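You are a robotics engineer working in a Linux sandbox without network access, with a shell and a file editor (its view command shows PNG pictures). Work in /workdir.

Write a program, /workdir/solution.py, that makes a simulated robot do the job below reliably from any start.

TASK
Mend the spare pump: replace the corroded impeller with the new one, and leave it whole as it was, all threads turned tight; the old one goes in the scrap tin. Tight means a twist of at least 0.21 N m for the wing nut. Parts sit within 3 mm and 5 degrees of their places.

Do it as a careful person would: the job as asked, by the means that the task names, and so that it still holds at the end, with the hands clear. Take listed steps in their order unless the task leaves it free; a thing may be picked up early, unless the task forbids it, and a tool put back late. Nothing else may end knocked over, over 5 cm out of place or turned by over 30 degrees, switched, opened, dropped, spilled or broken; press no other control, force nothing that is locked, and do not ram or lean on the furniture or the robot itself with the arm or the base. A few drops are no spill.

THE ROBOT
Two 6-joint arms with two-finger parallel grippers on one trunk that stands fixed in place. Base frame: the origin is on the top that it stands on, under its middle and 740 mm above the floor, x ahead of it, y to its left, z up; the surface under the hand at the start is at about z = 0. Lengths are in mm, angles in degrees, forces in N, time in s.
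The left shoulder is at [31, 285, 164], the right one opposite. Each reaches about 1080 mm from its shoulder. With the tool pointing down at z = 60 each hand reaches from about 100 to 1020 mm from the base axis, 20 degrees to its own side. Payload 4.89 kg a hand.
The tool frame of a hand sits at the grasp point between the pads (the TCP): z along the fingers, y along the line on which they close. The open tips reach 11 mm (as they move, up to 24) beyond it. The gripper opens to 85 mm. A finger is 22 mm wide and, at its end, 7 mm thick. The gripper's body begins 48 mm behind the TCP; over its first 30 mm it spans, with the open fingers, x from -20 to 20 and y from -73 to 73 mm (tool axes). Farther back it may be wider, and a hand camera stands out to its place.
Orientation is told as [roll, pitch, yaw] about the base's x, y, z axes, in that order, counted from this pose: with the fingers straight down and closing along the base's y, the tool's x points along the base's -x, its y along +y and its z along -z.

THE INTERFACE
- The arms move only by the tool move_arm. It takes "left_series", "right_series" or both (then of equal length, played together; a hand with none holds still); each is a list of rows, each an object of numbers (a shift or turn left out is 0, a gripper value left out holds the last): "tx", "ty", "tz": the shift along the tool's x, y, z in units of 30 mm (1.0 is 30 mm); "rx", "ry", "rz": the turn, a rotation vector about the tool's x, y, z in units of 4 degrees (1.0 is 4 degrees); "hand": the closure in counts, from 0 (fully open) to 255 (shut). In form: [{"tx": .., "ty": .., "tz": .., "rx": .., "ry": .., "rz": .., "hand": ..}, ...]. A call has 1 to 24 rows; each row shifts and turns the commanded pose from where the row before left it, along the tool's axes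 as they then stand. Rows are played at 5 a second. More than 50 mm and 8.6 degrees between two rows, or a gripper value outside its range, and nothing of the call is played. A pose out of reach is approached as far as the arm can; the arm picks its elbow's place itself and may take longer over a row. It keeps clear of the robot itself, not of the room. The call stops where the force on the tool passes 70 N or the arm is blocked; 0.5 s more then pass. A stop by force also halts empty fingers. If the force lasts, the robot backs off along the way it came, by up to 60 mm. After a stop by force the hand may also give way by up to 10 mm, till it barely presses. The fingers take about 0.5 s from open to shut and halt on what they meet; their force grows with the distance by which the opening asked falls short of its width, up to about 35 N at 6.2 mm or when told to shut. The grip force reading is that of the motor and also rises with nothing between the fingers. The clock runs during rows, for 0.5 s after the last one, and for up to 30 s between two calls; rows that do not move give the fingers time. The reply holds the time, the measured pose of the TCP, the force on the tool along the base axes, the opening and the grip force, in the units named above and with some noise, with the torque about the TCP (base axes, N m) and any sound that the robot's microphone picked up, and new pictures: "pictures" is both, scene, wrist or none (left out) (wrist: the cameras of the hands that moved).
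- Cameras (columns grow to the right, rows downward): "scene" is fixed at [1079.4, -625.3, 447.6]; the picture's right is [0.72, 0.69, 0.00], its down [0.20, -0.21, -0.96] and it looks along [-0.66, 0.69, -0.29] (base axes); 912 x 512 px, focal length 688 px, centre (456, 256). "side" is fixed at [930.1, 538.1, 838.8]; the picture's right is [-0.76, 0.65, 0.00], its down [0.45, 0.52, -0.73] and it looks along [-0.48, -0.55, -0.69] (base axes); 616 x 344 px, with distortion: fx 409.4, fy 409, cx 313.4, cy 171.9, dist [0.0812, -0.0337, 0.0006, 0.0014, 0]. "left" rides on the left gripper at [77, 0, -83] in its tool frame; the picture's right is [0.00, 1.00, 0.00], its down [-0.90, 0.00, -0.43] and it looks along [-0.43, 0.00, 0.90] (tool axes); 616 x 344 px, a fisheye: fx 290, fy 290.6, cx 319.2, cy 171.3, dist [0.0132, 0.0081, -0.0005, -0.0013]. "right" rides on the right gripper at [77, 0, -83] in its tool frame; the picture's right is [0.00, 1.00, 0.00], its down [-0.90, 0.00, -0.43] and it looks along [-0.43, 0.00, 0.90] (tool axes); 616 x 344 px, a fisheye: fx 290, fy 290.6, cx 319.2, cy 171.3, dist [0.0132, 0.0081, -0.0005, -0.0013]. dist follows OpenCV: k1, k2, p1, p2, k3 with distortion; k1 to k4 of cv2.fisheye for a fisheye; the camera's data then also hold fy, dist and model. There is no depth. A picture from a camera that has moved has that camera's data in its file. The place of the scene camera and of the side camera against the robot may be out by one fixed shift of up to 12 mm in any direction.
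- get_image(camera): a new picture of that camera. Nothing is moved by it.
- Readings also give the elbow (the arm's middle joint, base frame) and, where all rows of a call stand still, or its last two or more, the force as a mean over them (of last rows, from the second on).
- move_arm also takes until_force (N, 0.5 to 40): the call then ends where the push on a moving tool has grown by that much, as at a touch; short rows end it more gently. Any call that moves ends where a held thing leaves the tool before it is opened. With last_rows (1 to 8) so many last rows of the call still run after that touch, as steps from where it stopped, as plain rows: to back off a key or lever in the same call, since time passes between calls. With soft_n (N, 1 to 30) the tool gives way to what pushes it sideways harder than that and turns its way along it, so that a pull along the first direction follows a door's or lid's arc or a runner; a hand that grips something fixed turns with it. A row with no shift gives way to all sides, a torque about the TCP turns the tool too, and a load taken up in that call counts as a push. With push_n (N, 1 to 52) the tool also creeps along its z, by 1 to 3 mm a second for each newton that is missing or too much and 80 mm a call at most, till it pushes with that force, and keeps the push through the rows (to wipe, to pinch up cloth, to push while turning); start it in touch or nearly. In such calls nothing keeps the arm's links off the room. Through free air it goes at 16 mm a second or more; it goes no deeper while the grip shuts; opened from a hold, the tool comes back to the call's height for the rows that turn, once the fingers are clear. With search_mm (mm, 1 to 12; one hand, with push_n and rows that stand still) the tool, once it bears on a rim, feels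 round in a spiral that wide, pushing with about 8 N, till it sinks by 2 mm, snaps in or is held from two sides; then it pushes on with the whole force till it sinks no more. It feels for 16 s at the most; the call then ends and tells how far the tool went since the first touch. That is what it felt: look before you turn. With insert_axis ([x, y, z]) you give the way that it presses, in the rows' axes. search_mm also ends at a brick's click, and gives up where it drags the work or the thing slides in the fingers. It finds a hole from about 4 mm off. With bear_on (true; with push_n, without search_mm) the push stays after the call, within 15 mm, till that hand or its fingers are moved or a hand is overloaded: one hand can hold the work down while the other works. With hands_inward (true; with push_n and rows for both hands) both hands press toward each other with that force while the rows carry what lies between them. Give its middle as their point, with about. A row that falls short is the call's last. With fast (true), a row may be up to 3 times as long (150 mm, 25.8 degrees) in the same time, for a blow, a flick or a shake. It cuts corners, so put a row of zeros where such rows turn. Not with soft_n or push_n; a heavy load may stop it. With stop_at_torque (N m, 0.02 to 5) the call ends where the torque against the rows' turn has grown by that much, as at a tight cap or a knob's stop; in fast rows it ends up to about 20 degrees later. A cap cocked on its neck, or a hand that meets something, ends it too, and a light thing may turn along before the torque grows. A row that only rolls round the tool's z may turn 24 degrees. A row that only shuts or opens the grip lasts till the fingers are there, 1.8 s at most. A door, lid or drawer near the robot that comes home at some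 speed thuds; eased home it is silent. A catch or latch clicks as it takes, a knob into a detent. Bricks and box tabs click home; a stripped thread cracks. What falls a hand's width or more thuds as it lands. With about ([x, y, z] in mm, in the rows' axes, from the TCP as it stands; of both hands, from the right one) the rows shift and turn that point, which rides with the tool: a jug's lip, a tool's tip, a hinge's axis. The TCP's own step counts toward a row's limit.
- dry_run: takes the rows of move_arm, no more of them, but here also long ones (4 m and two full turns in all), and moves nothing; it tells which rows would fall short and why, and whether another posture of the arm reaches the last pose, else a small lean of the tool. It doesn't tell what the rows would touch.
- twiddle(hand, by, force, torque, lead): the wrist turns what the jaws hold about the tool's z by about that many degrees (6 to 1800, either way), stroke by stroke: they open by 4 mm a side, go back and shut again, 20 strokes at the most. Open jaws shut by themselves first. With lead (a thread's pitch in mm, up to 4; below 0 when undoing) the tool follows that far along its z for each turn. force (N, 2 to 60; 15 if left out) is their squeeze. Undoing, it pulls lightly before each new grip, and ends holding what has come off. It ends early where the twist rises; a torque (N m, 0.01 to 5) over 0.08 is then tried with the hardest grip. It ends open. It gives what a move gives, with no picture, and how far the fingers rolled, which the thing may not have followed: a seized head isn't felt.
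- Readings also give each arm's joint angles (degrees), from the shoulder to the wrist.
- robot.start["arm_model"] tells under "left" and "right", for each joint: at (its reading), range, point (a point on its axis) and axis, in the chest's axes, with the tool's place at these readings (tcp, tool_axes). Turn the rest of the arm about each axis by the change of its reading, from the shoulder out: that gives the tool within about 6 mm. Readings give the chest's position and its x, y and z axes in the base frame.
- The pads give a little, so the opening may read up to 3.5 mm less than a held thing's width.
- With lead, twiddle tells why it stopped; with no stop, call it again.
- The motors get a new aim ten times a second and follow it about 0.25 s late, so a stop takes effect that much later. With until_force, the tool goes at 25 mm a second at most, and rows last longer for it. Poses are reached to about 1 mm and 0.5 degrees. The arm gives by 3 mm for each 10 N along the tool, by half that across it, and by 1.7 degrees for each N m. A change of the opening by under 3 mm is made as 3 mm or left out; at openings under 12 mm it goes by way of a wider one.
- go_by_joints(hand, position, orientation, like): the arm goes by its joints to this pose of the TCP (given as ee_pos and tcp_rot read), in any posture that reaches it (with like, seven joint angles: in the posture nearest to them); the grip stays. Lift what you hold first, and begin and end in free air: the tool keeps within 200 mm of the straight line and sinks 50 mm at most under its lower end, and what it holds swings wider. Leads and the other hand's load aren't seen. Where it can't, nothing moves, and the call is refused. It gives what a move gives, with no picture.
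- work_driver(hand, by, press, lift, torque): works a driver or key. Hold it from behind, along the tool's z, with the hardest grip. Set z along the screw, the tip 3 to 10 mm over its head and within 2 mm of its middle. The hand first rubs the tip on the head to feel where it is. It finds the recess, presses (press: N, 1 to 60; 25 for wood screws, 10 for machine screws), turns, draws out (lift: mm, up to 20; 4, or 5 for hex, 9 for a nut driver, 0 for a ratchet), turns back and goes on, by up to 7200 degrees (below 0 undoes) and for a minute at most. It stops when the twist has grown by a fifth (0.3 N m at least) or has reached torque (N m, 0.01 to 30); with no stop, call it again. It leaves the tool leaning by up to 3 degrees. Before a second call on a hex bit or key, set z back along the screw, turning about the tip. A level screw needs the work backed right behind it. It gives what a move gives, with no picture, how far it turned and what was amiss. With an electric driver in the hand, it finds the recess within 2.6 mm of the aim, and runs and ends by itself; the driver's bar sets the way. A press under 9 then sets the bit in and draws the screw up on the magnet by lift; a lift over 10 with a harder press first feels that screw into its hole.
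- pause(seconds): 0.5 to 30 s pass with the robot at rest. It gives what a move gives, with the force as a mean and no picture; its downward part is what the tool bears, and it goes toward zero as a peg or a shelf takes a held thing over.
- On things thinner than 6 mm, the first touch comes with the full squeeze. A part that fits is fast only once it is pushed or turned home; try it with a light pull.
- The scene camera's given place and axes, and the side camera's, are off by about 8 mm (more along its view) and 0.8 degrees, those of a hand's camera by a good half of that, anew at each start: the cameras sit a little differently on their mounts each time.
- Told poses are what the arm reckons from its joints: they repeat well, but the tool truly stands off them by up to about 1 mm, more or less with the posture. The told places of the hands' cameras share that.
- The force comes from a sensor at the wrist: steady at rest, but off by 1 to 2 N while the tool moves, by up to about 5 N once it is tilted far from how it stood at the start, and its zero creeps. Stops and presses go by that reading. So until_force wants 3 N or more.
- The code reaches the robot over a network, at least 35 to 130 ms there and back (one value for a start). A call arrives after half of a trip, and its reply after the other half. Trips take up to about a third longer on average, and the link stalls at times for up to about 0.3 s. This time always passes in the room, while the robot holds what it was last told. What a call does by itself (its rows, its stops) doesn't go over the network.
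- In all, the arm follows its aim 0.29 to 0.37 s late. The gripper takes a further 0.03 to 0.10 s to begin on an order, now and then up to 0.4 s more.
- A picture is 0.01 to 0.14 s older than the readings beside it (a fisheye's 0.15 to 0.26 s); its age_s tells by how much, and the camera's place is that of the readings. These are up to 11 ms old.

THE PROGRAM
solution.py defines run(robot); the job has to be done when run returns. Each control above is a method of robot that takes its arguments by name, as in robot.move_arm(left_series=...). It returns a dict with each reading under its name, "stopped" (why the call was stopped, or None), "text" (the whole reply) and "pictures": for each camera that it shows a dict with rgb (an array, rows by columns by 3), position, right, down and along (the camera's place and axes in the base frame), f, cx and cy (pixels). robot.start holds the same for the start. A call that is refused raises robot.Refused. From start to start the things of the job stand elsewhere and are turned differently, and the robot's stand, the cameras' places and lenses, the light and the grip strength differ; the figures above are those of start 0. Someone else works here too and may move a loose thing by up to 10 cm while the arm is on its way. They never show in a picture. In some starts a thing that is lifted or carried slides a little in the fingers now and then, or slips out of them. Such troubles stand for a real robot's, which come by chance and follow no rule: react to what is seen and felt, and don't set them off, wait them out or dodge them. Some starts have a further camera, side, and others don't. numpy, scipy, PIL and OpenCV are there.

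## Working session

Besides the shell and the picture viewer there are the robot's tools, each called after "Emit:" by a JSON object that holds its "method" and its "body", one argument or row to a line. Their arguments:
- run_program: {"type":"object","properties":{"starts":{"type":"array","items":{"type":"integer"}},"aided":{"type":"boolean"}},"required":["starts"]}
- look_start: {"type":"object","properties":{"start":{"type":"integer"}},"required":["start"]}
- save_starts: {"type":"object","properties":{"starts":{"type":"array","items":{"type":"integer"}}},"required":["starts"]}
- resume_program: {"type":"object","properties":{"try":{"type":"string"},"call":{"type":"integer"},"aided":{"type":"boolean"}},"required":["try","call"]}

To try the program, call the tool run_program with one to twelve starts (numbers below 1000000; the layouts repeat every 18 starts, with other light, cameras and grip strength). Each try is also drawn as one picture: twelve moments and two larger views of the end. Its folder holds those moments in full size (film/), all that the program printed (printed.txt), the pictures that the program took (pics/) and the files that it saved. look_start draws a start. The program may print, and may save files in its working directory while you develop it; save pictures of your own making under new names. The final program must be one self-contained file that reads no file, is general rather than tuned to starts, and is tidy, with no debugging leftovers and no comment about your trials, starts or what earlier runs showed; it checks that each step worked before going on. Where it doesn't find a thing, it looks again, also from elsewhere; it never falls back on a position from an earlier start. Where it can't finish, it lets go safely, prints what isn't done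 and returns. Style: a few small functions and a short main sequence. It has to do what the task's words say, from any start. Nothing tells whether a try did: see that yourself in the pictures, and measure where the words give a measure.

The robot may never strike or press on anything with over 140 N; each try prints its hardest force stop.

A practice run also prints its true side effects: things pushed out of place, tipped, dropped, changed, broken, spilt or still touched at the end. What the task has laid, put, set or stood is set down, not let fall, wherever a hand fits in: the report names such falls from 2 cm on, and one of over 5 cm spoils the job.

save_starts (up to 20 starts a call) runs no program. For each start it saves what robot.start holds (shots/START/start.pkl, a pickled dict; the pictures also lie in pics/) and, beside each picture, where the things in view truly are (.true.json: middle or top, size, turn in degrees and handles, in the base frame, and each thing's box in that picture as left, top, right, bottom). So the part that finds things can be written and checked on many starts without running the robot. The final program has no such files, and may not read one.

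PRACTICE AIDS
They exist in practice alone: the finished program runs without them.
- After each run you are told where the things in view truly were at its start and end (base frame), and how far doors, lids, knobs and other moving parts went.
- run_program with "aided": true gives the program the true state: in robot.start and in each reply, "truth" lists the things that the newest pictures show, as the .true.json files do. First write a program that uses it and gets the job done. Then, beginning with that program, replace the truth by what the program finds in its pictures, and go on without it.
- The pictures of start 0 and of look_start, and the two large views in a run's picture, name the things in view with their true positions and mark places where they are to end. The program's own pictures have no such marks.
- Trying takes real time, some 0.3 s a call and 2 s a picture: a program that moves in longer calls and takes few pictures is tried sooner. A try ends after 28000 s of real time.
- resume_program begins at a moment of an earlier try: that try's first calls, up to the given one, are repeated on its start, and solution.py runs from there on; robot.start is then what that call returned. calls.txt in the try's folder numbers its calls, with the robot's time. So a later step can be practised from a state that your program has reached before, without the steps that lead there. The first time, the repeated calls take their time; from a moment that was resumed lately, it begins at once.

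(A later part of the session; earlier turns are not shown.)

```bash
        return arm.aim_at(next(pose for pose in poses if abs(wrap(arm.roll_for(pose) - roll)) < fair), roll)

    travel(bench, arm, shifted(goal(), 165 - part.home[2, 3]))
    if has_slid(arm, part):
        lay(bench, arm, part)
        raise Mishap(f"the {part.name} slid in the fingers")
    if not sight([view_past_load(arm)], bench.pump, turn=0):
        lay(bench, arm, part)
        locate(bench, arm, bench.pump)
        raise Mishap("the pump is not where it was")
    return goal()


def offers(arm, goal, clear):
    """Lowers the held part till it touches, first at the goal and then round it; yields how far it is short."""
    for radius, angle in [(0, 0)] + [(r, np.radians(a + 20 * r)) for r in (1.3, 2.4) for a in range(0, 360, 60)]:
        aim = goal + (radius * np.cos(angle), radius * np.sin(angle), 0, 0, 0, 0)
        arm.go(shifted(aim, clear))
        arm.go(shifted(aim, -2), step=2.5, until_force=4)
        yield arm.measured()[2] - goal[2]
        arm.go(np.r_[arm.aim[:2], goal[2] + clear, arm.aim[3:]], step=8)


def confirm(bench, arm, part):
    """Lets go of a fitted part and sees that it sits in its place."""
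    arm.let_go(part.opening)
    place = bench.pump.pose @ part.home
    part.pose = frame(*place[:3, 3], yaw=yaw_of(part.pose))
    if not sight([arm.look()], part, 4, 30) or norm(part.pose[:3, 3] - place[:3, 3]) > 3:
        raise Mishap(f"the {part.name} does not sit in its place")


def refit(bench, arm, part, why):
    lay(bench, arm, part)
    raise Mishap(f"the {part.name} {why}")


def seat(bench, arm, part):
    """Lowers the held impeller or cover into its place."""
    goal = over_home(bench, arm, part)
    if not any(short < 2.5 for short in offers(arm, goal, 152 - part.home[2, 3])):
        refit(bench, arm, part, "won't go down")
    confirm(bench, arm, part)


def press_on(bench, arm, part):
    """Pushes the held retainer onto the shaft till it snaps home."""
    for short in offers(arm, over_home(bench, arm, part), 17):
        for _ in range(14 if short < 4.5 else 0):
            arm.go(shifted(arm.aim, -1.2))
            if "snap" in arm.reply["text"]:
                arm.go(np.r_[arm.aim[:2], arm.measured()[2], arm.aim[3:]])
                return confirm(bench, arm, part)
            if arm.push > 30:
                break
    refit(bench, arm, part, "won't snap on")


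def unscrew(bench, arm, nut):
    """Turns the nut off in half turns; after each a light pull tells whether the thread still holds."""
    locate(bench, arm, on_pump(bench, arm, nut))
    spin = min(nut.spins, key=lambda s: abs(wrap(arm.roll_for(nut.pose @ frame(yaw=s)) + 90)))
    roll = wrap(arm.roll_for(nut.pose @ frame(yaw=spin)) + 90) - 90
    spin += np.clip(roll, -WRIST, WRIST - 180) - roll
    approach(bench, arm, nut, frame(z=nut.height, yaw=spin), nut.opening, -90)
    start, rest = arm.aim, arm.push
    for stroke in range(24):
        start = shifted(start, PITCH / 2 * (stroke > 0))
        arm.go(start, 0, shifted(start, turn=180), shifted(start, 4, 180))
        if abs(arm.width - nut.width) > 4:
            break
        if arm.push - rest > -3 and not arm.go(shifted(arm.aim, 10), step=3, until_force=8):
            nut.held, arm.part = frame(z=-nut.height), nut
            return nut
        arm.go(shifted(start, PITCH / 2, 180), nut.opening, shifted(start, PITCH / 2))
    arm.let_go(nut.opening)
    raise GiveUp("a wing nut does not come off")


def snug(arm, rest):
    """Turns on in small steps and tells whether the twist rose to tight."""
    for _ in range(16):
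        if arm.read("ft_torque")[2] - rest > TIGHT or arm.aim[5] - arm.heading(arm.aim) < 5 - WRIST:
            break
        arm.go(shifted(arm.aim, turn=-5))
    return arm.read("ft_torque")[2] - rest > TIGHT


def screw_on(bench, arm, nut):
    """Starts the held nut on its stud and turns it down tight."""
    goal = over_home(bench, arm, nut, 90)
    push, twist = arm.push, arm.read("ft_torque")[2]
    for _ in offers(arm, goal, 14):
        start = arm.aim
        arm.go(shifted(start, -1), shifted(start, -1, -180))
        arm.go(np.r_[start[:2], arm.measured()[2] + 2.5, arm.aim[3:]])
        if arm.push - push < -3:
            break
    else:
        refit(bench, arm, nut, "won't catch the thread")
    arm.part = None
    for _ in range(24):
        if arm.aim[5] < goal[5] - 170:
            back = np.r_[goal[:5], arm.aim[5] + 180]
            arm.go(nut.opening, shifted(back, turn=-180), back, 0)
        if arm.go(np.r_[goal[:5], goal[5] - 180], stop_at_torque=0.25) and snug(arm, twist):
            nut.held, arm.part = frame(z=-nut.height), nut
            return confirm(bench, arm, nut)
    arm.let_go(nut.opening)
    raise GiveUp("a wing nut does not get tight")


# The job

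def survey(bench, left, right):
    views = find_pump(bench, (left, right))
    find_standing(bench, right, views[right] + calibrate(bench, right), bench.tin)
    right.park()
    seen = views[left] + calibrate(bench, left)
    find_standing(bench, left, seen, bench.board)
    find_standing(bench, left, seen, bench.new, BOARD_TOP)
    choose_spots(bench, left)


def open_pump(bench, left, _):
    for nut in bench.nuts:
        move(bench, left, unscrew(bench, left, nut), lay)
        bench.pump.shape = PUMP_COVERED
    move(bench, left, on_pump(bench, left, bench.cover), lay)
    bench.pump.shape = PUMP_OPEN
    move(bench, left, on_pump(bench, left, bench.retainer), lay)


def scrap_old_impeller(bench, left, right):
    left.park()
    move(bench, right, on_pump(bench, right, bench.old), scrap)
    right.park()


def fit_new_impeller(bench, left, _):
    move(bench, left, bench.new, seat)
    move(bench, left, bench.retainer, press_on)


def close_pump(bench, left, _):
    move(bench, left, bench.cover, seat)
    bench.pump.shape = PUMP_COVERED
    for nut in bench.nuts:
        move(bench, left, nut, screw_on)


def stand_clear(bench, arm):
    """Sets down whatever is still in the hand and parks it."""
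    try:
        if arm.part:
            lower(bench, arm, bench.new.spot if arm.part.spot is None else arm.part.spot, BOARD_TOP)
        arm.park()
    except (Mishap, GiveUp, arm.robot.Refused) as trouble:
        print(f"The {arm.name} hand may not be clear: {trouble}.")


def run(robot):
    bench, left, right = Bench(), Arm(robot, "left"), Arm(robot, "right")
    steps = [survey, open_pump, scrap_old_impeller, fit_new_impeller, close_pump]
    try:
        while steps:
            steps[0](bench, left, right)
            steps.pop(0)
        print("The pump is mended.")
    except (Mishap, GiveUp, robot.Refused) as trouble:
        print(f"Stopped: {trouble}. Not done: {', '.join(step.__name__.replace('_', ' ') for step in steps)}.")
    for arm in (right, left):
        stand_clear(bench, arm)
E
cat > foot.py <<'E'


# ---- development footer
import pickle as _pk, time as _tm, traceback as _tb
_LOG, _SHOTS, _G = open('log.txt', 'w', buffering=1), [], {'n': 0}
def _log(*a): print(*a, file=_LOG)
def _f(v, k=1): return ' '.join(f'{x:.{k}f}' for x in np.ravel(v))
def _P(p): return f'[{_f(p[:3,3])} y{yaw_of(p):.1f} t{tilt_of(p):.1f}]'
_names = {id(v): k for k, v in list(globals().items()) if isinstance(v, Shape)}
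class _Robot:
    def __init__(s, r): s.r, s.start, s.Refused = r, r.start, r.Refused
    def __getattr__(s, k):
        def call(**kw):
            _G['n'] += 1; r = getattr(s.r, k)(**kw); _G['last'] = r
            if k == 'move_arm':
                n = 'left' if 'left_series' in kw else 'right'
                extra = [l for l in r['text'].split('\n') if 'heard' in l]
                _log(f"#{_G['n']} {r['time_s']:.0f}s {n[0]} {len(kw[n+'_series'])} p {_f(r[n+'_ee_pos'])} r {_f(r[n+'_tcp_rot'])} F {_f(r[n+'_contact_force'])} T {r[n+'_ft_torque'][2]} w {r[n+'_gripper_width']}", 'STOP ' + str(r['stopped'])[:70] if r['stopped'] else '', *extra)
            if k == 'dry_run': _log('dry', r)
            return r
        return call
_look = Arm.look
def _look2(self):
    v = _look(self); v.no = len(_SHOTS); T = _G['last'].get('truth')
    _SHOTS.append(dict(pic=v.picture, hand=v.hand, width=self.width, mount=self.mount, cam=self.name, truth=T, call=_G['n']))
    _log(f"#{_G['n']} LOOK {v.no} {_f(v.hand[:3,3])}", ' | '.join(f"{t['name'].split()[-1]} {_f(t['centre'],0)} y{t['yaw']:.0f} t{t.get('tilt',0):.0f}" for t in T or [] if 'centre' in t and not t['name'].endswith(('board', 'leaflet')) and norm(np.array(t['centre'][:2]) - v.hand[:2, 3]) < (110 if not _G.get('hunt') else 400)))
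    return v
Arm.look = _look2
_match = match
def match(views, shape, *a, **k):
    t = _tm.time(); s, p = _match(views, shape, *a, **k)
    _log(f"   match {_names[id(shape)]} {[v.no for v in views]} q {s:.2f} {_P(p)} {_tm.time()-t:.1f}s"); return s, p
def _wrap(name):
    fn = globals()[name]
    def w(*a, **k):
        _log(f">> {name}", *[x.name for x in a if isinstance(x, (Thing, Arm))])
        if name == 'hunt': _G['hunt'] = True
        if name in ('move', 'unscrew', 'pick'): _pk.dump(_state(a[0]), open(f"state{_G['n']}.pkl", 'wb'))
        try: return fn(*a, **k)
        except Exception as e: _log(f"<< {name} {type(e).__name__}: {e}"); raise
        finally:
            if name == 'hunt': _G['hunt'] = False
            if name == 'calibrate': _log('   mount', _f(a[1].mount, 2), _P(a[0].pump.pose))
            if name == 'choose_spots': _log('   spots', [(p.name, _f(p.spot, 0)) for p in a[0].parts if p.spot is not None])
            if name == 'pick' and a[2].held is not None: _log('   held', _P(a[2].held))
    w.__name__ = name; globals()[name] = w
def _state(b):
    return dict(things=[(_names[id(t.shape)], {k: v for k, v in vars(t).items() if k != 'shape'}) for t in [b.pump, b.board, b.tin] + b.parts],
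                arms=[dict(aim=a.aim, mount=a.mount, start_heading=a.start_heading, part=b.parts.index(a.part) if a.part else None) for a in _G['arms']])
for _n in 'calibrate hunt choose_spots pick lay scrap move seat press_on unscrew screw_on confirm has_slid lower'.split(): _wrap(_n)
_init = Arm.__init__
def _init2(self, *a): _init(self, *a); _G.setdefault('arms', []).append(self)
Arm.__init__ = _init2
_run = run
def run(robot):
    try: (globals().get('_trial') or _run)(_Robot(robot))
    except Exception: _log(_tb.format_exc()); print(_tb.format_exc()[-600:])
    finally: _pk.dump(_SHOTS, open('views.pkl', 'wb'))
E
cat main.py foot.py > ../solution.py; python3 -c "
import time;t=time.time();import main;print(time.time()-t)"; wc -l main.py; awk 'length>120' main.py | wc -l
```

```text
2.764028787612915
945 main.py
3
```

```bash
cd /workdir && ls && sed -n 1,330p w/main.py
```

```text
pics
runs
shots
solution.py
start0
w
"""Replaces the impeller of the spare pump.

Things are found by laying edge models of them over the pictures of the hand cameras.
Lengths are in mm and angles in degrees. A pose is a 4 x 4 matrix in the base frame. A thing's
frame lies in the middle of its foot; a hand's lies at the TCP, z up the wrist, camera towards -x.
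"""
import functools
from dataclasses import dataclass

import cv2
import numpy as np
from numpy.linalg import inv, norm
from scipy.ndimage import maximum_filter, uniform_filter
from scipy.optimize import least_squares
from scipy.spatial import ConvexHull
from scipy.spatial.transform import Rotation

BOARD_TOP = 9.0
PUMP_TOP = 154.0
STUD = 60.0  # from the pump's axis
PITCH = 1.25
TIGHT = 0.45  # N m, twice what is asked
WRIST = 168.0  # roll either way from the arm's heading
FLAT = (5, 5, 0, 0, 0, 10)  # how a thing may differ from a guess: x, y, z, roll, pitch, yaw
FREE = (5, 5, 5, 10, 10, 10)


class Mishap(Exception):
    """A part is not where it should be; it has to be found and taken again."""


class GiveUp(Exception):
    """The job can't be finished."""


# Geometry

def frame(x=0.0, y=0.0, z=0.0, roll=0.0, pitch=0.0, yaw=0.0):
    pose = np.eye(4)
    pose[:3, :3] = Rotation.from_euler("xyz", [roll, pitch, yaw], degrees=True).as_matrix()
    pose[:3, 3] = x, y, z
    return pose


def apply(pose, points):
    return np.asarray(points) @ pose[:3, :3].T + pose[:3, 3]


def wrap(angle):
    return (angle + 180) % 360 - 180


def yaw_of(pose):
    return np.degrees(np.arctan2(pose[1, 0] - pose[0, 1], pose[0, 0] + pose[1, 1]))


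def tilt_of(pose):
    return np.degrees(np.arccos(np.clip(pose[2, 2], -1, 1)))


def lattice(*spans):
    return np.stack(np.meshgrid(*spans, indexing="ij"), -1)


def rod(radius, low, high, x=0.0):
    angles = np.radians(np.arange(0, 360, 10 if radius > 8 else 20))
    return [(x + radius * np.cos(a), radius * np.sin(a), z) for a in angles for z in (low, high)]


def at_studs(radius, low, high):
    return [rod(radius, low, high, x) for x in (STUD, -STUD)]


def box(x, y, low, high):
    return lattice((-x, x), (-y, y), (low, high)).reshape(-1, 3)


def blocked(planes, points, eye):
    """Whether the sight lines from the points to the eye pass through a convex solid."""
    start = points @ planes[:, :3].T + planes[:, 3] + 0.15
    end = planes[:, :3] @ eye + planes[:, 3] + 0.15
    cross = start / (start - end + 1e-12)
    enter = np.where(start > end, cross, 0).max(1)
    leave = np.where(start < end, cross, 1).min(1)
    return np.maximum(enter, 0) < np.minimum(leave, 1)


class Shape:
    """Convex solids of one colour, with points spread along their edges."""

    def __init__(self, colour, size, *solids):
        self.colour, self.size, self.planes, rows = colour, size, [], []
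        for corners in map(np.array, solids):
            hull = ConvexHull(corners)
            self.planes.append(np.unique(hull.equations.round(5), axis=0))
            for (face, k), other in np.ndenumerate(hull.neighbors):
                sides = hull.equations[[face, other], :3]
                if other > face and sides[0] @ sides[1] < 0.999:
                    a, b = corners[np.delete(hull.simplices[face], k)]
                    count = max(1, round(norm(b - a) / (1 + size / 35)))
                    rows += [[a + (b - a) * (i + 0.5) / count, (b - a) / norm(b - a), *sides] for i in range(count)]
        self.points, self.tangents, *self.sides = np.array(rows).transpose(1, 0, 2)
        self.sharp = (self.sides[0] * self.sides[1]).sum(1) < 0.6
        self.middle = np.array([0, 0, self.points[:, 2].max() / 2])

    def at(self, pose):
        """The planes of the solids in the base frame."""
        return [planes @ inv(pose) for planes in self.planes]


# What the things look like. A colour is the middle and the spread of log(red / green) and log(blue / green).

GREY, RED, PINE = (-0.08, 0.08, 0.09, 0.11), (0.72, 0.03, 0.35, 0.2), (0.1, -0.35, 0.15, 0.13)
BRASS, GREEN, ORANGE = (0.2, -1.2, 0.35, 0.65), (-0.48, -0.11, 0.2, 0.15), (0.48, -0.55, 0.22, 0.35)
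STEEL = None  # mirrors its surroundings

LID = [rod(47.2, 0, 6), rod(19, 6, 30.5) + rod(17.5, 31, 32), box(58, 9, 0.3, 5.7),
       *at_studs(10.5, 0, 6), *at_studs(3.9, -0.1, 6.1)]
PORTS = [apply(frame(z=97, pitch=90, yaw=yaw), rod(*size))
         for yaw in (60, 120) for size in ((13.5, 40, 70), (16, 70, 78))]
BODY = [box(75, 75, 0, 4), rod(51.5, 4, 83), rod(47.2, 83, 122), apply(frame(y=-53), box(30, 8, 25, 62)), *PORTS,
        box(58, 9.7, 109.3, 121.7), *at_studs(10.5, 109, 122), *at_studs(2.4, 122, 135)]
WINGS = [[(side * x, y, z) for y in (-1.7, 1.7)
          for x, z in ((6.3, 4), (9, 4), (16.8, 13), (16.2, 22), (12.6, 22), (6.3, 13))] for side in (1, -1)]
WHEEL = [rod(33.2, 0, 3), rod(12, 3, 20), rod(4.4, -0.1, 20.1)]
FITTED_LID = [apply(frame(z=122), solid) for solid in LID]

PUMP_OPEN = Shape(GREY, 100, *BODY, *[rod(radius, 121, 122.1) for radius in (42.1, 39.4, 35.4)])
PUMP_COVERED = Shape(GREY, 100, *BODY, *FITTED_LID)
PUMP_WHOLE = Shape(GREY, 100, *BODY, *FITTED_LID, *at_studs(8.5, 128, 141), *at_studs(3.2, 128, 141.1))
COVER = Shape(GREY, 80, *LID)
NUT = Shape(STEEL, 20, rod(8.5, 0, 13), rod(3.2, -0.1, 13.1), *WINGS)
RETAINER = Shape(ORANGE, 17, rod(8.4, 0, 14.4), rod(4, -0.1, 10))
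NEW_IMPELLER, OLD_IMPELLER = Shape(BRASS, 60, *WHEEL), Shape(GREEN, 60, *WHEEL)
TIN = Shape(RED, 150, box(75, 75, 0, 32))
BOARD = Shape(PINE, 280, box(140, 150, 0, BOARD_TOP))


@dataclass(eq=False)
class Thing:
    name: str
    shape: Shape
    pose: np.ndarray = None


@dataclass(eq=False)
class Part(Thing):
    home: np.ndarray = None  # its place in the pump's frame
    height: float = 0.0  # of the TCP over its foot in a proper grip
    width: float = 0.0  # between the jaws
    opening: float = 0.0
    spins: tuple = tuple(range(0, 360, 15))  # the hand's yaws against it that make a proper grip
    spot: np.ndarray = None  # its place on the board
    held: np.ndarray = None  # its pose in the hand's frame


# Seeing

def fingertip(opening):
    """How far the fingers reach beyond the TCP."""
    return np.interp(opening, (45, 60, 85), (23.5, 21, 10.5))


class View:
    """One picture of a hand camera."""

    def __init__(self, picture, hand, opening, mount):
        self.picture, self.hand, self.mount = picture, hand, mount
        self.told = np.eye(4)
        self.told[:3] = np.transpose([picture[key] for key in ("right", "down", "along", "position")])
        self.rgb = cv2.GaussianBlur(picture["rgb"].astype(np.float32), (0, 0), 0.7)
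        logs = np.log(self.rgb + 4)
        self.tint = logs[..., [0, 2]] - logs[..., [1]]
        self.tint -= np.median(self.tint[-40:, 110:180], axis=(0, 1))  # a black finger gives the colour cast
        root = 24 * np.sqrt(self.rgb + 10)
        self.vivid = 2 * root - root.mean(2, keepdims=True)
        self.gx, self.gy = (cv2.Sobel(self.vivid, -1, *order, scale=1 / 8) for order in ((1, 0), (0, 1)))
        xx, yy, xy = (self.gx ** 2).sum(2), (self.gy ** 2).sum(2), (self.gx * self.gy).sum(2)
        energy = xx + yy + 4 * np.median(xx + yy) + 4
        self.grain = cv2.GaussianBlur(np.dstack([xx - yy, 2 * xy]) / energy[..., None], (0, 0), 1.0)
        profile = ((-1, 0), (8, 0), (19, 18), (49, 75), (-1, 75))
        self.screens = [ConvexHull(apply(hand, [(x, side * (opening / 2 + y), z - fingertip(opening) - 0.5)
                                                for x in (-12, 12) for y, z in profile])).equations for side in (1, -1)]

    @property
    def camera(self):
        return self.told @ frame(*self.mount)

    def project(self, points):
        q, lens = apply(inv(self.camera), points), self.picture
        radius = np.hypot(q[..., 0], q[..., 1]) + 1e-9
        angle = np.arctan2(radius, q[..., 2])
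        scale = angle * (1 + angle ** 2 * np.polyval(lens["dist"][::-1], angle ** 2)) / radius
        return q[..., :2] * scale[..., None] * (lens["f"], lens["fy"]) + (lens["cx"], lens["cy"])

    @functools.lru_cache(maxsize=32)
    def paint(self, colour):
        """How well each pixel fits the colour; steel shows by differing from what lies round it."""
        if colour is STEEL:
            odd = norm(self.rgb - cv2.medianBlur(self.rgb.astype(np.uint8), 31), axis=2) ** 2
            return odd / (odd + 900)
        return 1 / (1 + (((self.tint - colour[:2]) / colour[2:]) ** 2).sum(2).astype(np.float32) ** 2)

    @functools.lru_cache(maxsize=32)
    def favour(self, colour):
        """Full weight for edges beside the colour, half for others."""
        return 0.5 + 0.5 * cv2.dilate(cv2.blur(self.paint(colour), (3, 3)), np.ones((7, 7)))

    def edges(self, shape, pose):
        """The shape's edge points that should show, their pixels, and their normals in the picture."""
        eye = apply(inv(pose), self.camera[:3, 3])
        a, b = (((eye - shape.points) * side).sum(1) > 0 for side in shape.sides)
        shown = np.flatnonzero((a != b) | (a & shape.sharp))
        for planes in shape.planes + [screen @ pose for screen in self.screens]:
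            shown = shown[~blocked(planes, shape.points[shown], eye)]
        points = shape.points[shown]
        pixels = self.project(apply(pose, points))
        along = self.project(apply(pose, points + 0.1 * shape.tangents[shown])) - pixels
        normals = along[:, ::-1] * (1, -1) / (norm(along, axis=1, keepdims=True) + 1e-9)
        inside = ((pixels > 3) & (pixels < np.array(self.rgb.shape[1::-1]) - 4)).all(1)
        return points[inside], pixels[inside], normals[inside]

    def snap(self, pixels, normals, reach):
        """For each point the picture's nearest edge of like direction, and how clear that is."""
        steps = np.linspace(-reach, reach, 41)
        lines = pixels[:, None] + normals[:, None] * steps[:, None]
        gx, gy = sample(self.gx, lines), sample(self.gy, lines)
        nx, ny = normals.T[:, :, None, None]
        across, along = norm(gx * nx + gy * ny, axis=2), norm(gx * ny - gy * nx, axis=2)
        peaks = across == maximum_filter(across, (1, 3), mode="constant", cval=1e9)
        clear = np.maximum(across - 1.5 * along, 0) * peaks
        clear /= clear + 4
        best = np.arange(len(pixels)), (clear * np.exp(-(steps / reach) ** 2)).argmax(1)
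        return lines[best], clear[best]


def sample(image, pixels):
    return cv2.remap(image, pixels.astype(np.float32), None, cv2.INTER_LINEAR)


def showing(views, shape, pose):
    return [(view, *edges) for view in views for edges in [view.edges(shape, pose)] if len(edges[0])]


def quality(views, shape, pose):
    """The share of the shape's edges that the pictures bear out."""
    hits = [np.zeros(20)]
    for view, _, pixels, normals in showing(views, shape, pose):
        found, clear = view.snap(pixels, normals, 2.0)
        near = np.exp(-((found - pixels) ** 2).sum(1) / 2)
        hits.append(np.minimum(2 * clear, 1) * near * sample(view.favour(shape.colour), pixels[None])[0])
    return np.concatenate(hits).mean()


def refine(views, shape, pose, slack, yaw=0.0, mount=None):
    """Moves the pose (and the camera's mount, if given) till the shape's edges lie on the pictures'."""
    pivot = frame(*apply(pose, shape.middle), yaw=yaw)
    spread = np.r_[slack, np.repeat((4, 0.5), 3) * (mount is not None)]
    change, free = np.r_[np.zeros(6), np.zeros(6) if mount is None else mount], spread > 0

    def moved(values):
        change[free] = values
        if mount is not None:
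            mount[:] = change[6:]
        return pivot @ frame(*change[:6]) @ inv(pivot) @ pose

    def misses(values, pairs):
        now = moved(values)
        return np.concatenate([((view.project(apply(now, points)) - found) * normals).sum(1) * clear
                               for view, points, normals, found, clear in pairs] + [values / spread[free]])

    values = change[free]
    for reach in (4, 3, 2, 1.5) if mount is None else (8, 6, 4, 3, 2, 2, 1.5):
        pairs = [(view, points, normals, *view.snap(pixels, normals, reach))
                 for view, points, pixels, normals in showing(views, shape, moved(values))]
        values = least_squares(misses, values, args=(pairs,), loss="cauchy", f_scale=reach / 5, max_nfev=12).x
    return moved(values)


def sweep(views, shape, poses, reach, yaw=0.0):
    """Shifts each pose to where it fits best within reach (x, y, z) and gives them, the best first."""
    step = min(norm(view.camera[:3, 3] - apply(poses[0], shape.middle)) for view in views) / 110
    spans = [step * np.arange(-round(r / step), round(r / step) + 1) for r in reach]
    shifts = apply(frame(yaw=yaw), lattice(*spans).reshape(-1, 3))
    tried = []
    for pose in poses:
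        total, count = np.zeros(len(shifts)), 20
        for view, points, _, normals in showing(views, shape, pose):
            some = slice(None, None, 1 + len(points) // 100)
            nx, ny = normals[some].T
            pixels = view.project(apply(pose, points[some]) + shifts[:, None])
            alike = (sample(view.grain, pixels) * np.transpose([nx * nx - ny * ny, 2 * nx * ny])).sum(2)
            total += (alike * sample(view.favour(shape.colour), pixels)).mean(1) * len(points)
            count += len(points)
        tried.append((total.max() / count, frame(*shifts[total.argmax()]) @ pose))
    return [pose for _, pose in sorted(tried, key=lambda pair: -pair[0])]


def match(views, shape, poses, reach, slack=FLAT, yaw=0.0):
    """The quality and the pose of the best fit near any of the poses."""
    fits = [refine(views, shape, pose, slack, yaw) for pose in sweep(views, shape, poses, reach, yaw)[:3]]
    return max(((quality(views, shape, pose), pose) for pose in fits), key=lambda pair: pair[0])


def patches(views, shape, middle, reach, heights):
    """Points where the views agree on a patch of the shape's colour and size, the clearest first."""
    span = np.arange(-reach, reach, shape.size / 6)
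    grid = lattice(middle[0] + span, middle[1] + span, heights)
    total, seen = 0, 0.3
    for view in views:
        pixels = view.project(grid).reshape(len(span), -1, 2)
        exposed = cv2.inRange(view.rgb.max(2), 45, 252).astype(np.float32) / 255
        total, seen = total + sample(view.paint(shape.colour) * exposed, pixels), seen + sample(exposed, pixels)
    share = (total / seen).reshape(grid.shape[:3])
    contrast = uniform_filter(share, (5, 5, 1)) - uniform_filter(share, (11, 11, 1))
    peaks = contrast == maximum_filter(contrast, 5)
    return grid[peaks][np.argsort(-contrast[peaks])]


def spun(pose, angles):
    return [pose @ frame(yaw=angle) for angle in angles]


def sight(views, thing, reach=12, turn=12):
    """Whether the thing shows about where it is believed to be; if so its pose is updated."""
    score, pose = match(views, thing.shape, spun(thing.pose, range(-turn, turn + 1, 6)), (reach, reach, 0))
    if score > 0.36:
        thing.pose = pose
    return score > 0.36
```

```bash
cd /workdir && sed -n 330,660p w/main.py
```

```text
def spot_upright(views, thing, middle, reach, foot=0.0):
    """Looks for a thing that stands on a known level."""
    shape = thing.shape
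    top = foot + min(2 * shape.middle[2], 128)
    for x, y, _ in patches(views, shape, middle, reach, [top])[:3]:
        poses = spun(frame(x, y, foot), range(0, 360, 6))
        score, pose = match(views, shape, poses, (15 + shape.size / 6,) * 2 + (0,))
        if score > 0.3:
            thing.pose = pose
            return True
    return False


def spot_fallen(views, part, middle, reach, others):
    """Looks for a part that may lie anyhow, at any height."""
    shape, fits = part.shape, []
    points = patches(views, shape, middle, reach, np.arange(8, PUMP_TOP + 10, 8))
    for point in [p for p in points[:20] if all(norm(p - other) > 15 for other in others)][:8 if shape is NUT else 3]:
        poses = [frame(*point, roll=tilt, yaw=yaw) @ frame(*-shape.middle)
                 for tilt in (0, 25, 50, 70, 90, 115, 145, 180) for yaw in range(0, 360, 20)]
        poses = sweep(views, shape, poses, (4 + shape.size / 8,) * 3)[:3]
        poses = [turned for pose in poses for turned in spun(pose, range(0, 180, 12))]
        fits.append(match(views, shape, poses, (3, 3, 3), FREE))
    score, pose = max(fits, key=lambda pair: pair[0], default=(0, None))
    if score > 0.33:
        part.pose = pose
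    return score > 0.33


# Moving

def pose_of(aim):
    """An aim is x, y, z, a lean (a level rotation vector) and a yaw that is not wrapped."""
    pose = frame(*aim[:3])
    pose[:3, :3] = Rotation.from_rotvec([*aim[3:5], 0], degrees=True).as_matrix()
    return pose @ frame(yaw=aim[5])


def aim_of(pose, near):
    yaw = near + wrap(yaw_of(pose) - near)
    lean = Rotation.from_matrix((pose @ frame(yaw=-yaw))[:3, :3]).as_rotvec(degrees=True)
    return np.array([*pose[:3, 3], *lean[:2], yaw])


def shifted(aim, dz=0.0, turn=0.0):
    return aim + (0, 0, dz, 0, 0, turn)


def rows_between(start, goal, step):
    gap, flip = goal - start, np.array([-1, 1, -1])
    turn = 8 if gap[:5].any() else 22.6
    count = int(np.ceil(max(norm(gap[:3]) / step, norm(gap[3:]) / turn, 1)))
    for i in range(count):
        move = inv(pose_of(start + gap * i / count)) @ pose_of(start + gap * (i + 1) / count)
        shift, spin = move[:3, 3], Rotation.from_matrix(move[:3, :3]).as_rotvec(degrees=True)
        yield dict(zip(("tx", "ty", "tz", "rx", "ry", "rz"), np.r_[shift * flip / 30, spin * flip / 4].round(8).tolist()))


class Arm:
    def __init__(self, robot, name):
        self.robot, self.name, self.reply = robot, name, robot.start
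        self.side = 1 if name == "left" else -1
        self.base = np.array(robot.start["arm_model"][name]["point"][0][:2])
        self.mount = np.zeros(6)
        self.part = None
        self.aim = self.measured()
        self.start_heading = self.heading(self.aim)

    def read(self, key):
        return self.reply[f"{self.name}_{key}"]

    @property
    def pose(self):
        return frame(*self.read("ee_pos"), *self.read("tcp_rot"))

    @property
    def width(self):
        return self.read("gripper_width")

    @property
    def push(self):
        return self.read("contact_force")[2]

    def measured(self):
        joints = self.read("joint angles")
        return aim_of(self.pose, self.side * (joints[6] - joints[0]))

    def heading(self, point):
        """The hand's yaw at a point when the wrist is in the middle of its roll."""
        x, y = point[:2] - self.base
        return np.degrees(np.arctan2(y, x) + self.side * np.arcsin(min(133.3 / np.hypot(x, y), 1)))

    def aim_at(self, pose, roll=0.0):
        """The aim for a pose, with the wrist's roll as near to the given one as can be."""
        return aim_of(pose, self.heading(pose[:3, 3]) + roll)

    def roll_for(self, pose):
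        return wrap(yaw_of(pose) - self.heading(pose[:3, 3]))

    def go(self, *goals, step=40.0, **guards):
        """Goes through aims, and openings of the jaws. Tells whether it was stopped on the way."""
        rows, start, end = [], self.aim, self.aim
        for goal in goals:
            if np.isscalar(goal):
                rows.append({"hand": 255 * (1 - goal / 85)})
            else:
                rows, end = rows + list(rows_between(end, goal, step)), goal
        for first in range(0, len(rows), 24):
            self.reply = self.robot.move_arm(**{f"{self.name}_series": rows[first:first + 24]}, **guards)
            if self.reply["stopped"]:
                break
        stopped = self.reply["stopped"]
        if stopped and guards and len(goals) == 1:
            gap = end - start
            end = start + gap * np.clip((self.measured() - start) @ gap / (gap @ gap + 1e-9), 0, 1)
        self.aim = self.measured() if stopped and not guards else end
        if self.part and (self.width < 2 or "left the tool" in str(stopped)):
            part, self.part = self.part, None
            part.pose = self.pose @ part.held
            raise Mishap(f"the {part.name} slipped out")
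        return bool(stopped)

    def settle(self):
        """Comes to rest in free air and brings the aim in line with where the hand is."""
        self.reply = self.robot.pause(seconds=0.5)
        error = self.measured() - self.aim
        self.aim = self.aim + error * (1 if norm(error) > 1.5 else 0.4)

    def look(self):
        self.settle()
        picture = self.robot.get_image(camera=self.name)["pictures"][self.name]
        return View(picture, self.pose, self.width, self.mount)

    def let_go(self, opening):
        """Opens the jaws and draws back along the fingers."""
        part, self.part = self.part, None
        if part:
            part.pose = self.pose @ part.held
        self.go(opening)
        self.go(aim_of(pose_of(self.aim) @ frame(z=32), self.aim[5]))

    def park(self):
        """Draws the hand in and up without swinging the shoulder outwards."""
        x, y, _ = apply(frame(*self.base, yaw=self.start_heading), (280, -133.3 * self.side, 0))
        self.go(np.r_[self.aim[:2], max(self.aim[2], 380), self.aim[3:]], np.array([x, y, 580, 0, 0, self.start_heading]))


class Bench:
    """What is known of the things of the job."""

    def __init__(self):
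        self.pump, self.board, self.tin = Thing("pump", PUMP_WHOLE), Thing("board", BOARD), Thing("scrap tin", TIN)
        self.nuts = [Part("wing nut", NUT, None, frame(x, 0, 128), 26.5, 16.5, 46, (0, 180)) for x in (STUD, -STUD)]
        self.cover = Part("cover", COVER, None, frame(z=122), 36, 38, 60, (90, 270))
        self.retainer = Part("shaft retainer", RETAINER, None, frame(z=132), 25.5, 17, 35)
        self.old = Part("corroded impeller", OLD_IMPELLER, None, frame(z=112), 31.5, 23.5, 42)
        self.new = Part("new impeller", NEW_IMPELLER, None, frame(z=112), 31.5, 23.5, 42)
        self.parts = [*self.nuts, self.cover, self.retainer, self.old, self.new]

    def others(self, part):
        return [other for other in self.parts if other is not part and other.pose is not None]


def travel(bench, arm, goal, opening=None):
    """Goes up, across and down to an aim, high enough for the hand and its load to clear what is on the way."""
    line = np.linspace(arm.aim[:2], goal[:2], 30)
    by_pump = norm(line - bench.pump.pose[:2, 3], axis=1).min() < 175
    level = (PUMP_TOP if by_pump else 45) + 16 + (arm.part.height if arm.part else 24)
    level = max(level, min(arm.aim[2], goal[2]), min(max(arm.aim[2], goal[2]), 380) if not arm.part else 0)
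    for _ in range(2):
        path = [np.r_[aim[:2], max(aim[2], level), aim[3:]] for aim in (arm.aim, goal)] + [goal]
        if norm(goal[:2] - arm.aim[:2]) < 12 and norm(goal[3:] - arm.aim[3:]) < 30:
            path = [goal]
        stopped = arm.go(*path[:-1], *([opening] if opening else []), goal)
        if not stopped and norm(arm.measured()[:3] - goal[:3]) < 8:
            return
        arm.settle()
    raise GiveUp(f"the {arm.name} arm can't get to {goal[:3].round()}")


def look_from(bench, arm, point, z, roll=0.0, ahead=0.0, aside=0.0):
    """A view from a hand over a point, with the wrist rolled and the hand set off in its own frame."""
    pose = frame(*point[:2], z, yaw=arm.heading(point) + roll) @ frame(ahead, aside)
    travel(bench, arm, arm.aim_at(pose, roll), 85)
    return arm.look()


# Finding

def find_pump(bench, arms):
    """Surveys the bench from the parked hands and gives each hand's views."""
    views = {arm: [] for arm in arms}
    for arm in arms:
        arm.park()
    for roll in (0, -70, 70):
        for arm in arms:
            arm.go(np.r_[arm.aim[:5], arm.start_heading + roll])
            views[arm].append(arm.look())
        if any(spot_upright([views[arm][-1]], bench.pump, (450, 0), 400) for arm in arms):
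            return views
    raise GiveUp("the pump is not to be seen")


def calibrate(bench, arm):
    """Finds how the hand's camera sits on its mount, from views of the pump from four sides."""
    pump, views, shifts = bench.pump, [], []
    if not spot_upright([look_from(bench, arm, pump.pose[:3, 3], 330)], pump, pump.pose[:3, 3], 200):
        hunt(bench, arm, pump)
    for roll, z, ahead, aside in ((135, 280, 0, -70), (45, 200, 20, 45), (-45, 200, 20, -45), (-135, 260, 0, 70)):
        views.append(look_from(bench, arm, pump.pose[:3, 3], z, roll, ahead, aside))
        shifts.append(match(views[-1:], pump.shape, [pump.pose], (24, 24, 15), (5, 5, 5, 0, 0, 3))[1][:3, 3])
    system = np.vstack([np.c_[np.eye(3)[:, :2], -view.told[:3, :3]] for view in views])
    x, y, *arm.mount[:3] = np.linalg.lstsq(system, np.concatenate(shifts), rcond=None)[0]
    pump.pose = refine(views, pump.shape, frame(x, y, yaw=yaw_of(pump.pose)), FLAT, mount=arm.mount)
    if quality(views, pump.shape, pump.pose) < 0.4:
        raise GiveUp(f"the {arm.name} camera's views of the pump don't agree")
    return views


def find_standing(bench, arm, views, thing, foot=0.0):
    """Finds a thing near the pump in the views at hand, else in new ones from higher up."""
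    middle = bench.pump.pose[:3, 3]
    for roll in (0, 110, -110, None):
        if spot_upright(views, thing, middle, 520, foot):
            return
        if roll is not None:
            views = views[-2:] + [look_from(bench, arm, middle, 420, roll)]
    raise GiveUp(f"the {thing.name} is not to be seen")


def hunt(bench, arm, thing):
    """Looks for a thing that has been moved or has fallen: round its last place, then farther off."""
    last, pump = thing.pose[:3, 3], bench.pump.pose[:3, 3]
    for middle, z, reach in ((last, 205, 130), (last, 310, 260), (pump, 220, 150), (bench.board.pose[:3, 3], 260, 220)):
        views = [look_from(bench, arm, middle, z, roll, -40) for roll in (135, 45, -45, -135)]
        if not isinstance(thing, Part):
            if spot_upright(views, thing, middle, reach + 150):
                return
            continue
        sight(views, bench.pump)
        for view in views:
            view.screens += bench.pump.shape.at(bench.pump.pose @ frame(z=-12))[1:3]
        others = [apply(other.pose, other.shape.middle) for other in bench.others(thing) if other.shape is NUT]
        if spot_fallen(views, thing, middle, reach, others):
            return
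    raise GiveUp(f"the {thing.name} is lost")


def choose_spots(bench, arm):
    """Gives each part that has to wait a place on the board, near the pump and with room for the fingers."""
    pump, new = bench.pump.pose[:2, 3], bench.new.pose[:2, 3]
    grid = lattice(np.arange(-140, 141, 5), np.arange(-150, 151, 5), [0]).reshape(-1, 3)
    margins, places = (np.array([140, 150]) - abs(grid[:, :2])).min(1), apply(bench.board.pose, grid)[:, :2]
    stretch = norm(places - arm.base, axis=1)
    handy = np.min([stretch - 300, 850 - stretch, norm(places, axis=1) - 250, norm(places - pump, axis=1) - 180], axis=0)
    taken, bench.new.spot = [(new, 40)], new
    for part, radius, margin in ((bench.cover, 70, 50), *[(p, 28, 35) for p in (*bench.nuts, bench.retainer)]):
        room = np.min([norm(places - place, axis=1) - size - radius for place, size in taken], axis=0)
        merit = np.minimum(room, 15) + 3 * np.minimum(np.minimum(handy, margins - margin), 0)
        part.spot = places[np.argmax(merit - 0.03 * norm(places - pump, axis=1))]
        taken.append((part.spot, radius))


# Taking and laying

def hand_points(opening):
    """Points over the fingers, the gripper's body, the camera and the wrist, with a little to spare."""
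    tip, side = fingertip(opening), np.array([[1, 1, 1], [1, -1, 1]])[:, None]
    finger = [(x, opening / 2 + y, z - tip) for x in (-11, 0, 11) for z in range(0, 72, 6)
              for y in (-1, 9 if z < 15 else 12 + z / 2)]
    return np.vstack([(side * finger).reshape(-1, 3),
                      lattice((-24, 24), range(-76, 77, 19), (46, 78)).reshape(-1, 3),
                      lattice((-105, -80, -55), (-30, 0, 30), (60, 105)).reshape(-1, 3),
                      *[rod(52, z, z + 25)[::3] for z in range(80, 280, 50)]])


def is_clear(bench, part, grip, opening):
    """Whether the open hand gets to a grip without meeting the pump, another part or what the part lies on."""
    points = np.vstack([apply(grip @ frame(z=back), hand_points(opening)) for back in (0, 16, 32)])
    solids = PUMP_OPEN.at(bench.pump.pose)
    solids += [planes for other in bench.others(part) for planes in other.shape.at(other.pose)]
    inside = any(((points @ planes[:, :3].T + planes[:, 3]).max(1) < -2.6).any() for planes in solids)
    return not inside and points[:, 2].min() > apply(part.pose, part.shape.points)[:, 2].min() + 0.5


def righting(held):
    """The hand's pitch that stands a held part most nearly upright; the camera must stay off the board."""
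    x, y, z = held[:3, 2]
    return np.clip(np.degrees(np.arctan2(-x, z) if z > -0.7 else np.pi), -20, 62) if abs(y) < 0.7 else 0.0


def is_proper(part):
    return tilt_of(part.held) < 5 and norm(part.held[:2, 3]) < 5


def grips(bench, arm, part):
    """The clear ways to take the part as it lies, the best first: (hand's pose in its frame, opening)."""
    ways = []
    if tilt_of(part.pose) < 50:
        ways += [(0, frame(z=part.height, yaw=spin), part.opening) for spin in part.spins]
    middle = apply(part.pose, part.shape.middle)
    for yaw, pitch, depth in lattice(range(0, 360, 15), (0, 15, 30, 45, 60), (17, 21)).reshape(-1, 3):
        held = inv(frame(*middle, pitch=pitch, yaw=yaw)) @ part.pose
        extent = np.ptp(apply(held, part.shape.points)[:, 1])
        opening = min(extent + 14, 85)
        if extent < 76:
            cost = 200 + tilt_of(frame(pitch=righting(held)) @ held) + 60 * abs(np.sin(2 * np.arcsin(held[1, 2])))
            grip = inv(held) @ frame(-3 * np.sign(pitch), 0, depth + fingertip(opening) - 23.5)
            ways.append((cost + pitch / 2 + depth, grip, opening))
    for _, grip, opening in sorted(ways, key=lambda way: way[0] + abs(arm.roll_for(part.pose @ way[1])) / 20):
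        if abs(arm.roll_for(part.pose @ grip)) < WRIST and is_clear(bench, part, part.pose @ grip, opening):
            yield grip, opening


def locate(bench, arm, thing):
    """Looks at a thing from above, and hunts for it if it is no longer there."""
    top = apply(thing.pose, thing.shape.points)[:, 2].max()
    by_pump = norm(thing.pose[:2, 3] - bench.pump.pose[:2, 3]) < 175
    view = look_from(bench, arm, thing.pose[:3, 3], max(top, PUMP_TOP * by_pump) + 55, ahead=15)
    if not sight([view], thing, 25, 90 if thing.shape is NUT else 12):
        hunt(bench, arm, thing)


def approach(bench, arm, part, grip, opening, roll=0.0):
    """Brings the open fingers round the part, with a last look at it on the way."""
    travel(bench, arm, arm.aim_at(part.pose @ grip @ frame(z=32), roll), opening)
    if not sight([arm.look()], part, 6, 0):
        raise Mishap(f"the {part.name} is not where it was")
    if len(part.spins) > 2 and tilt_of(grip) < 1:
```

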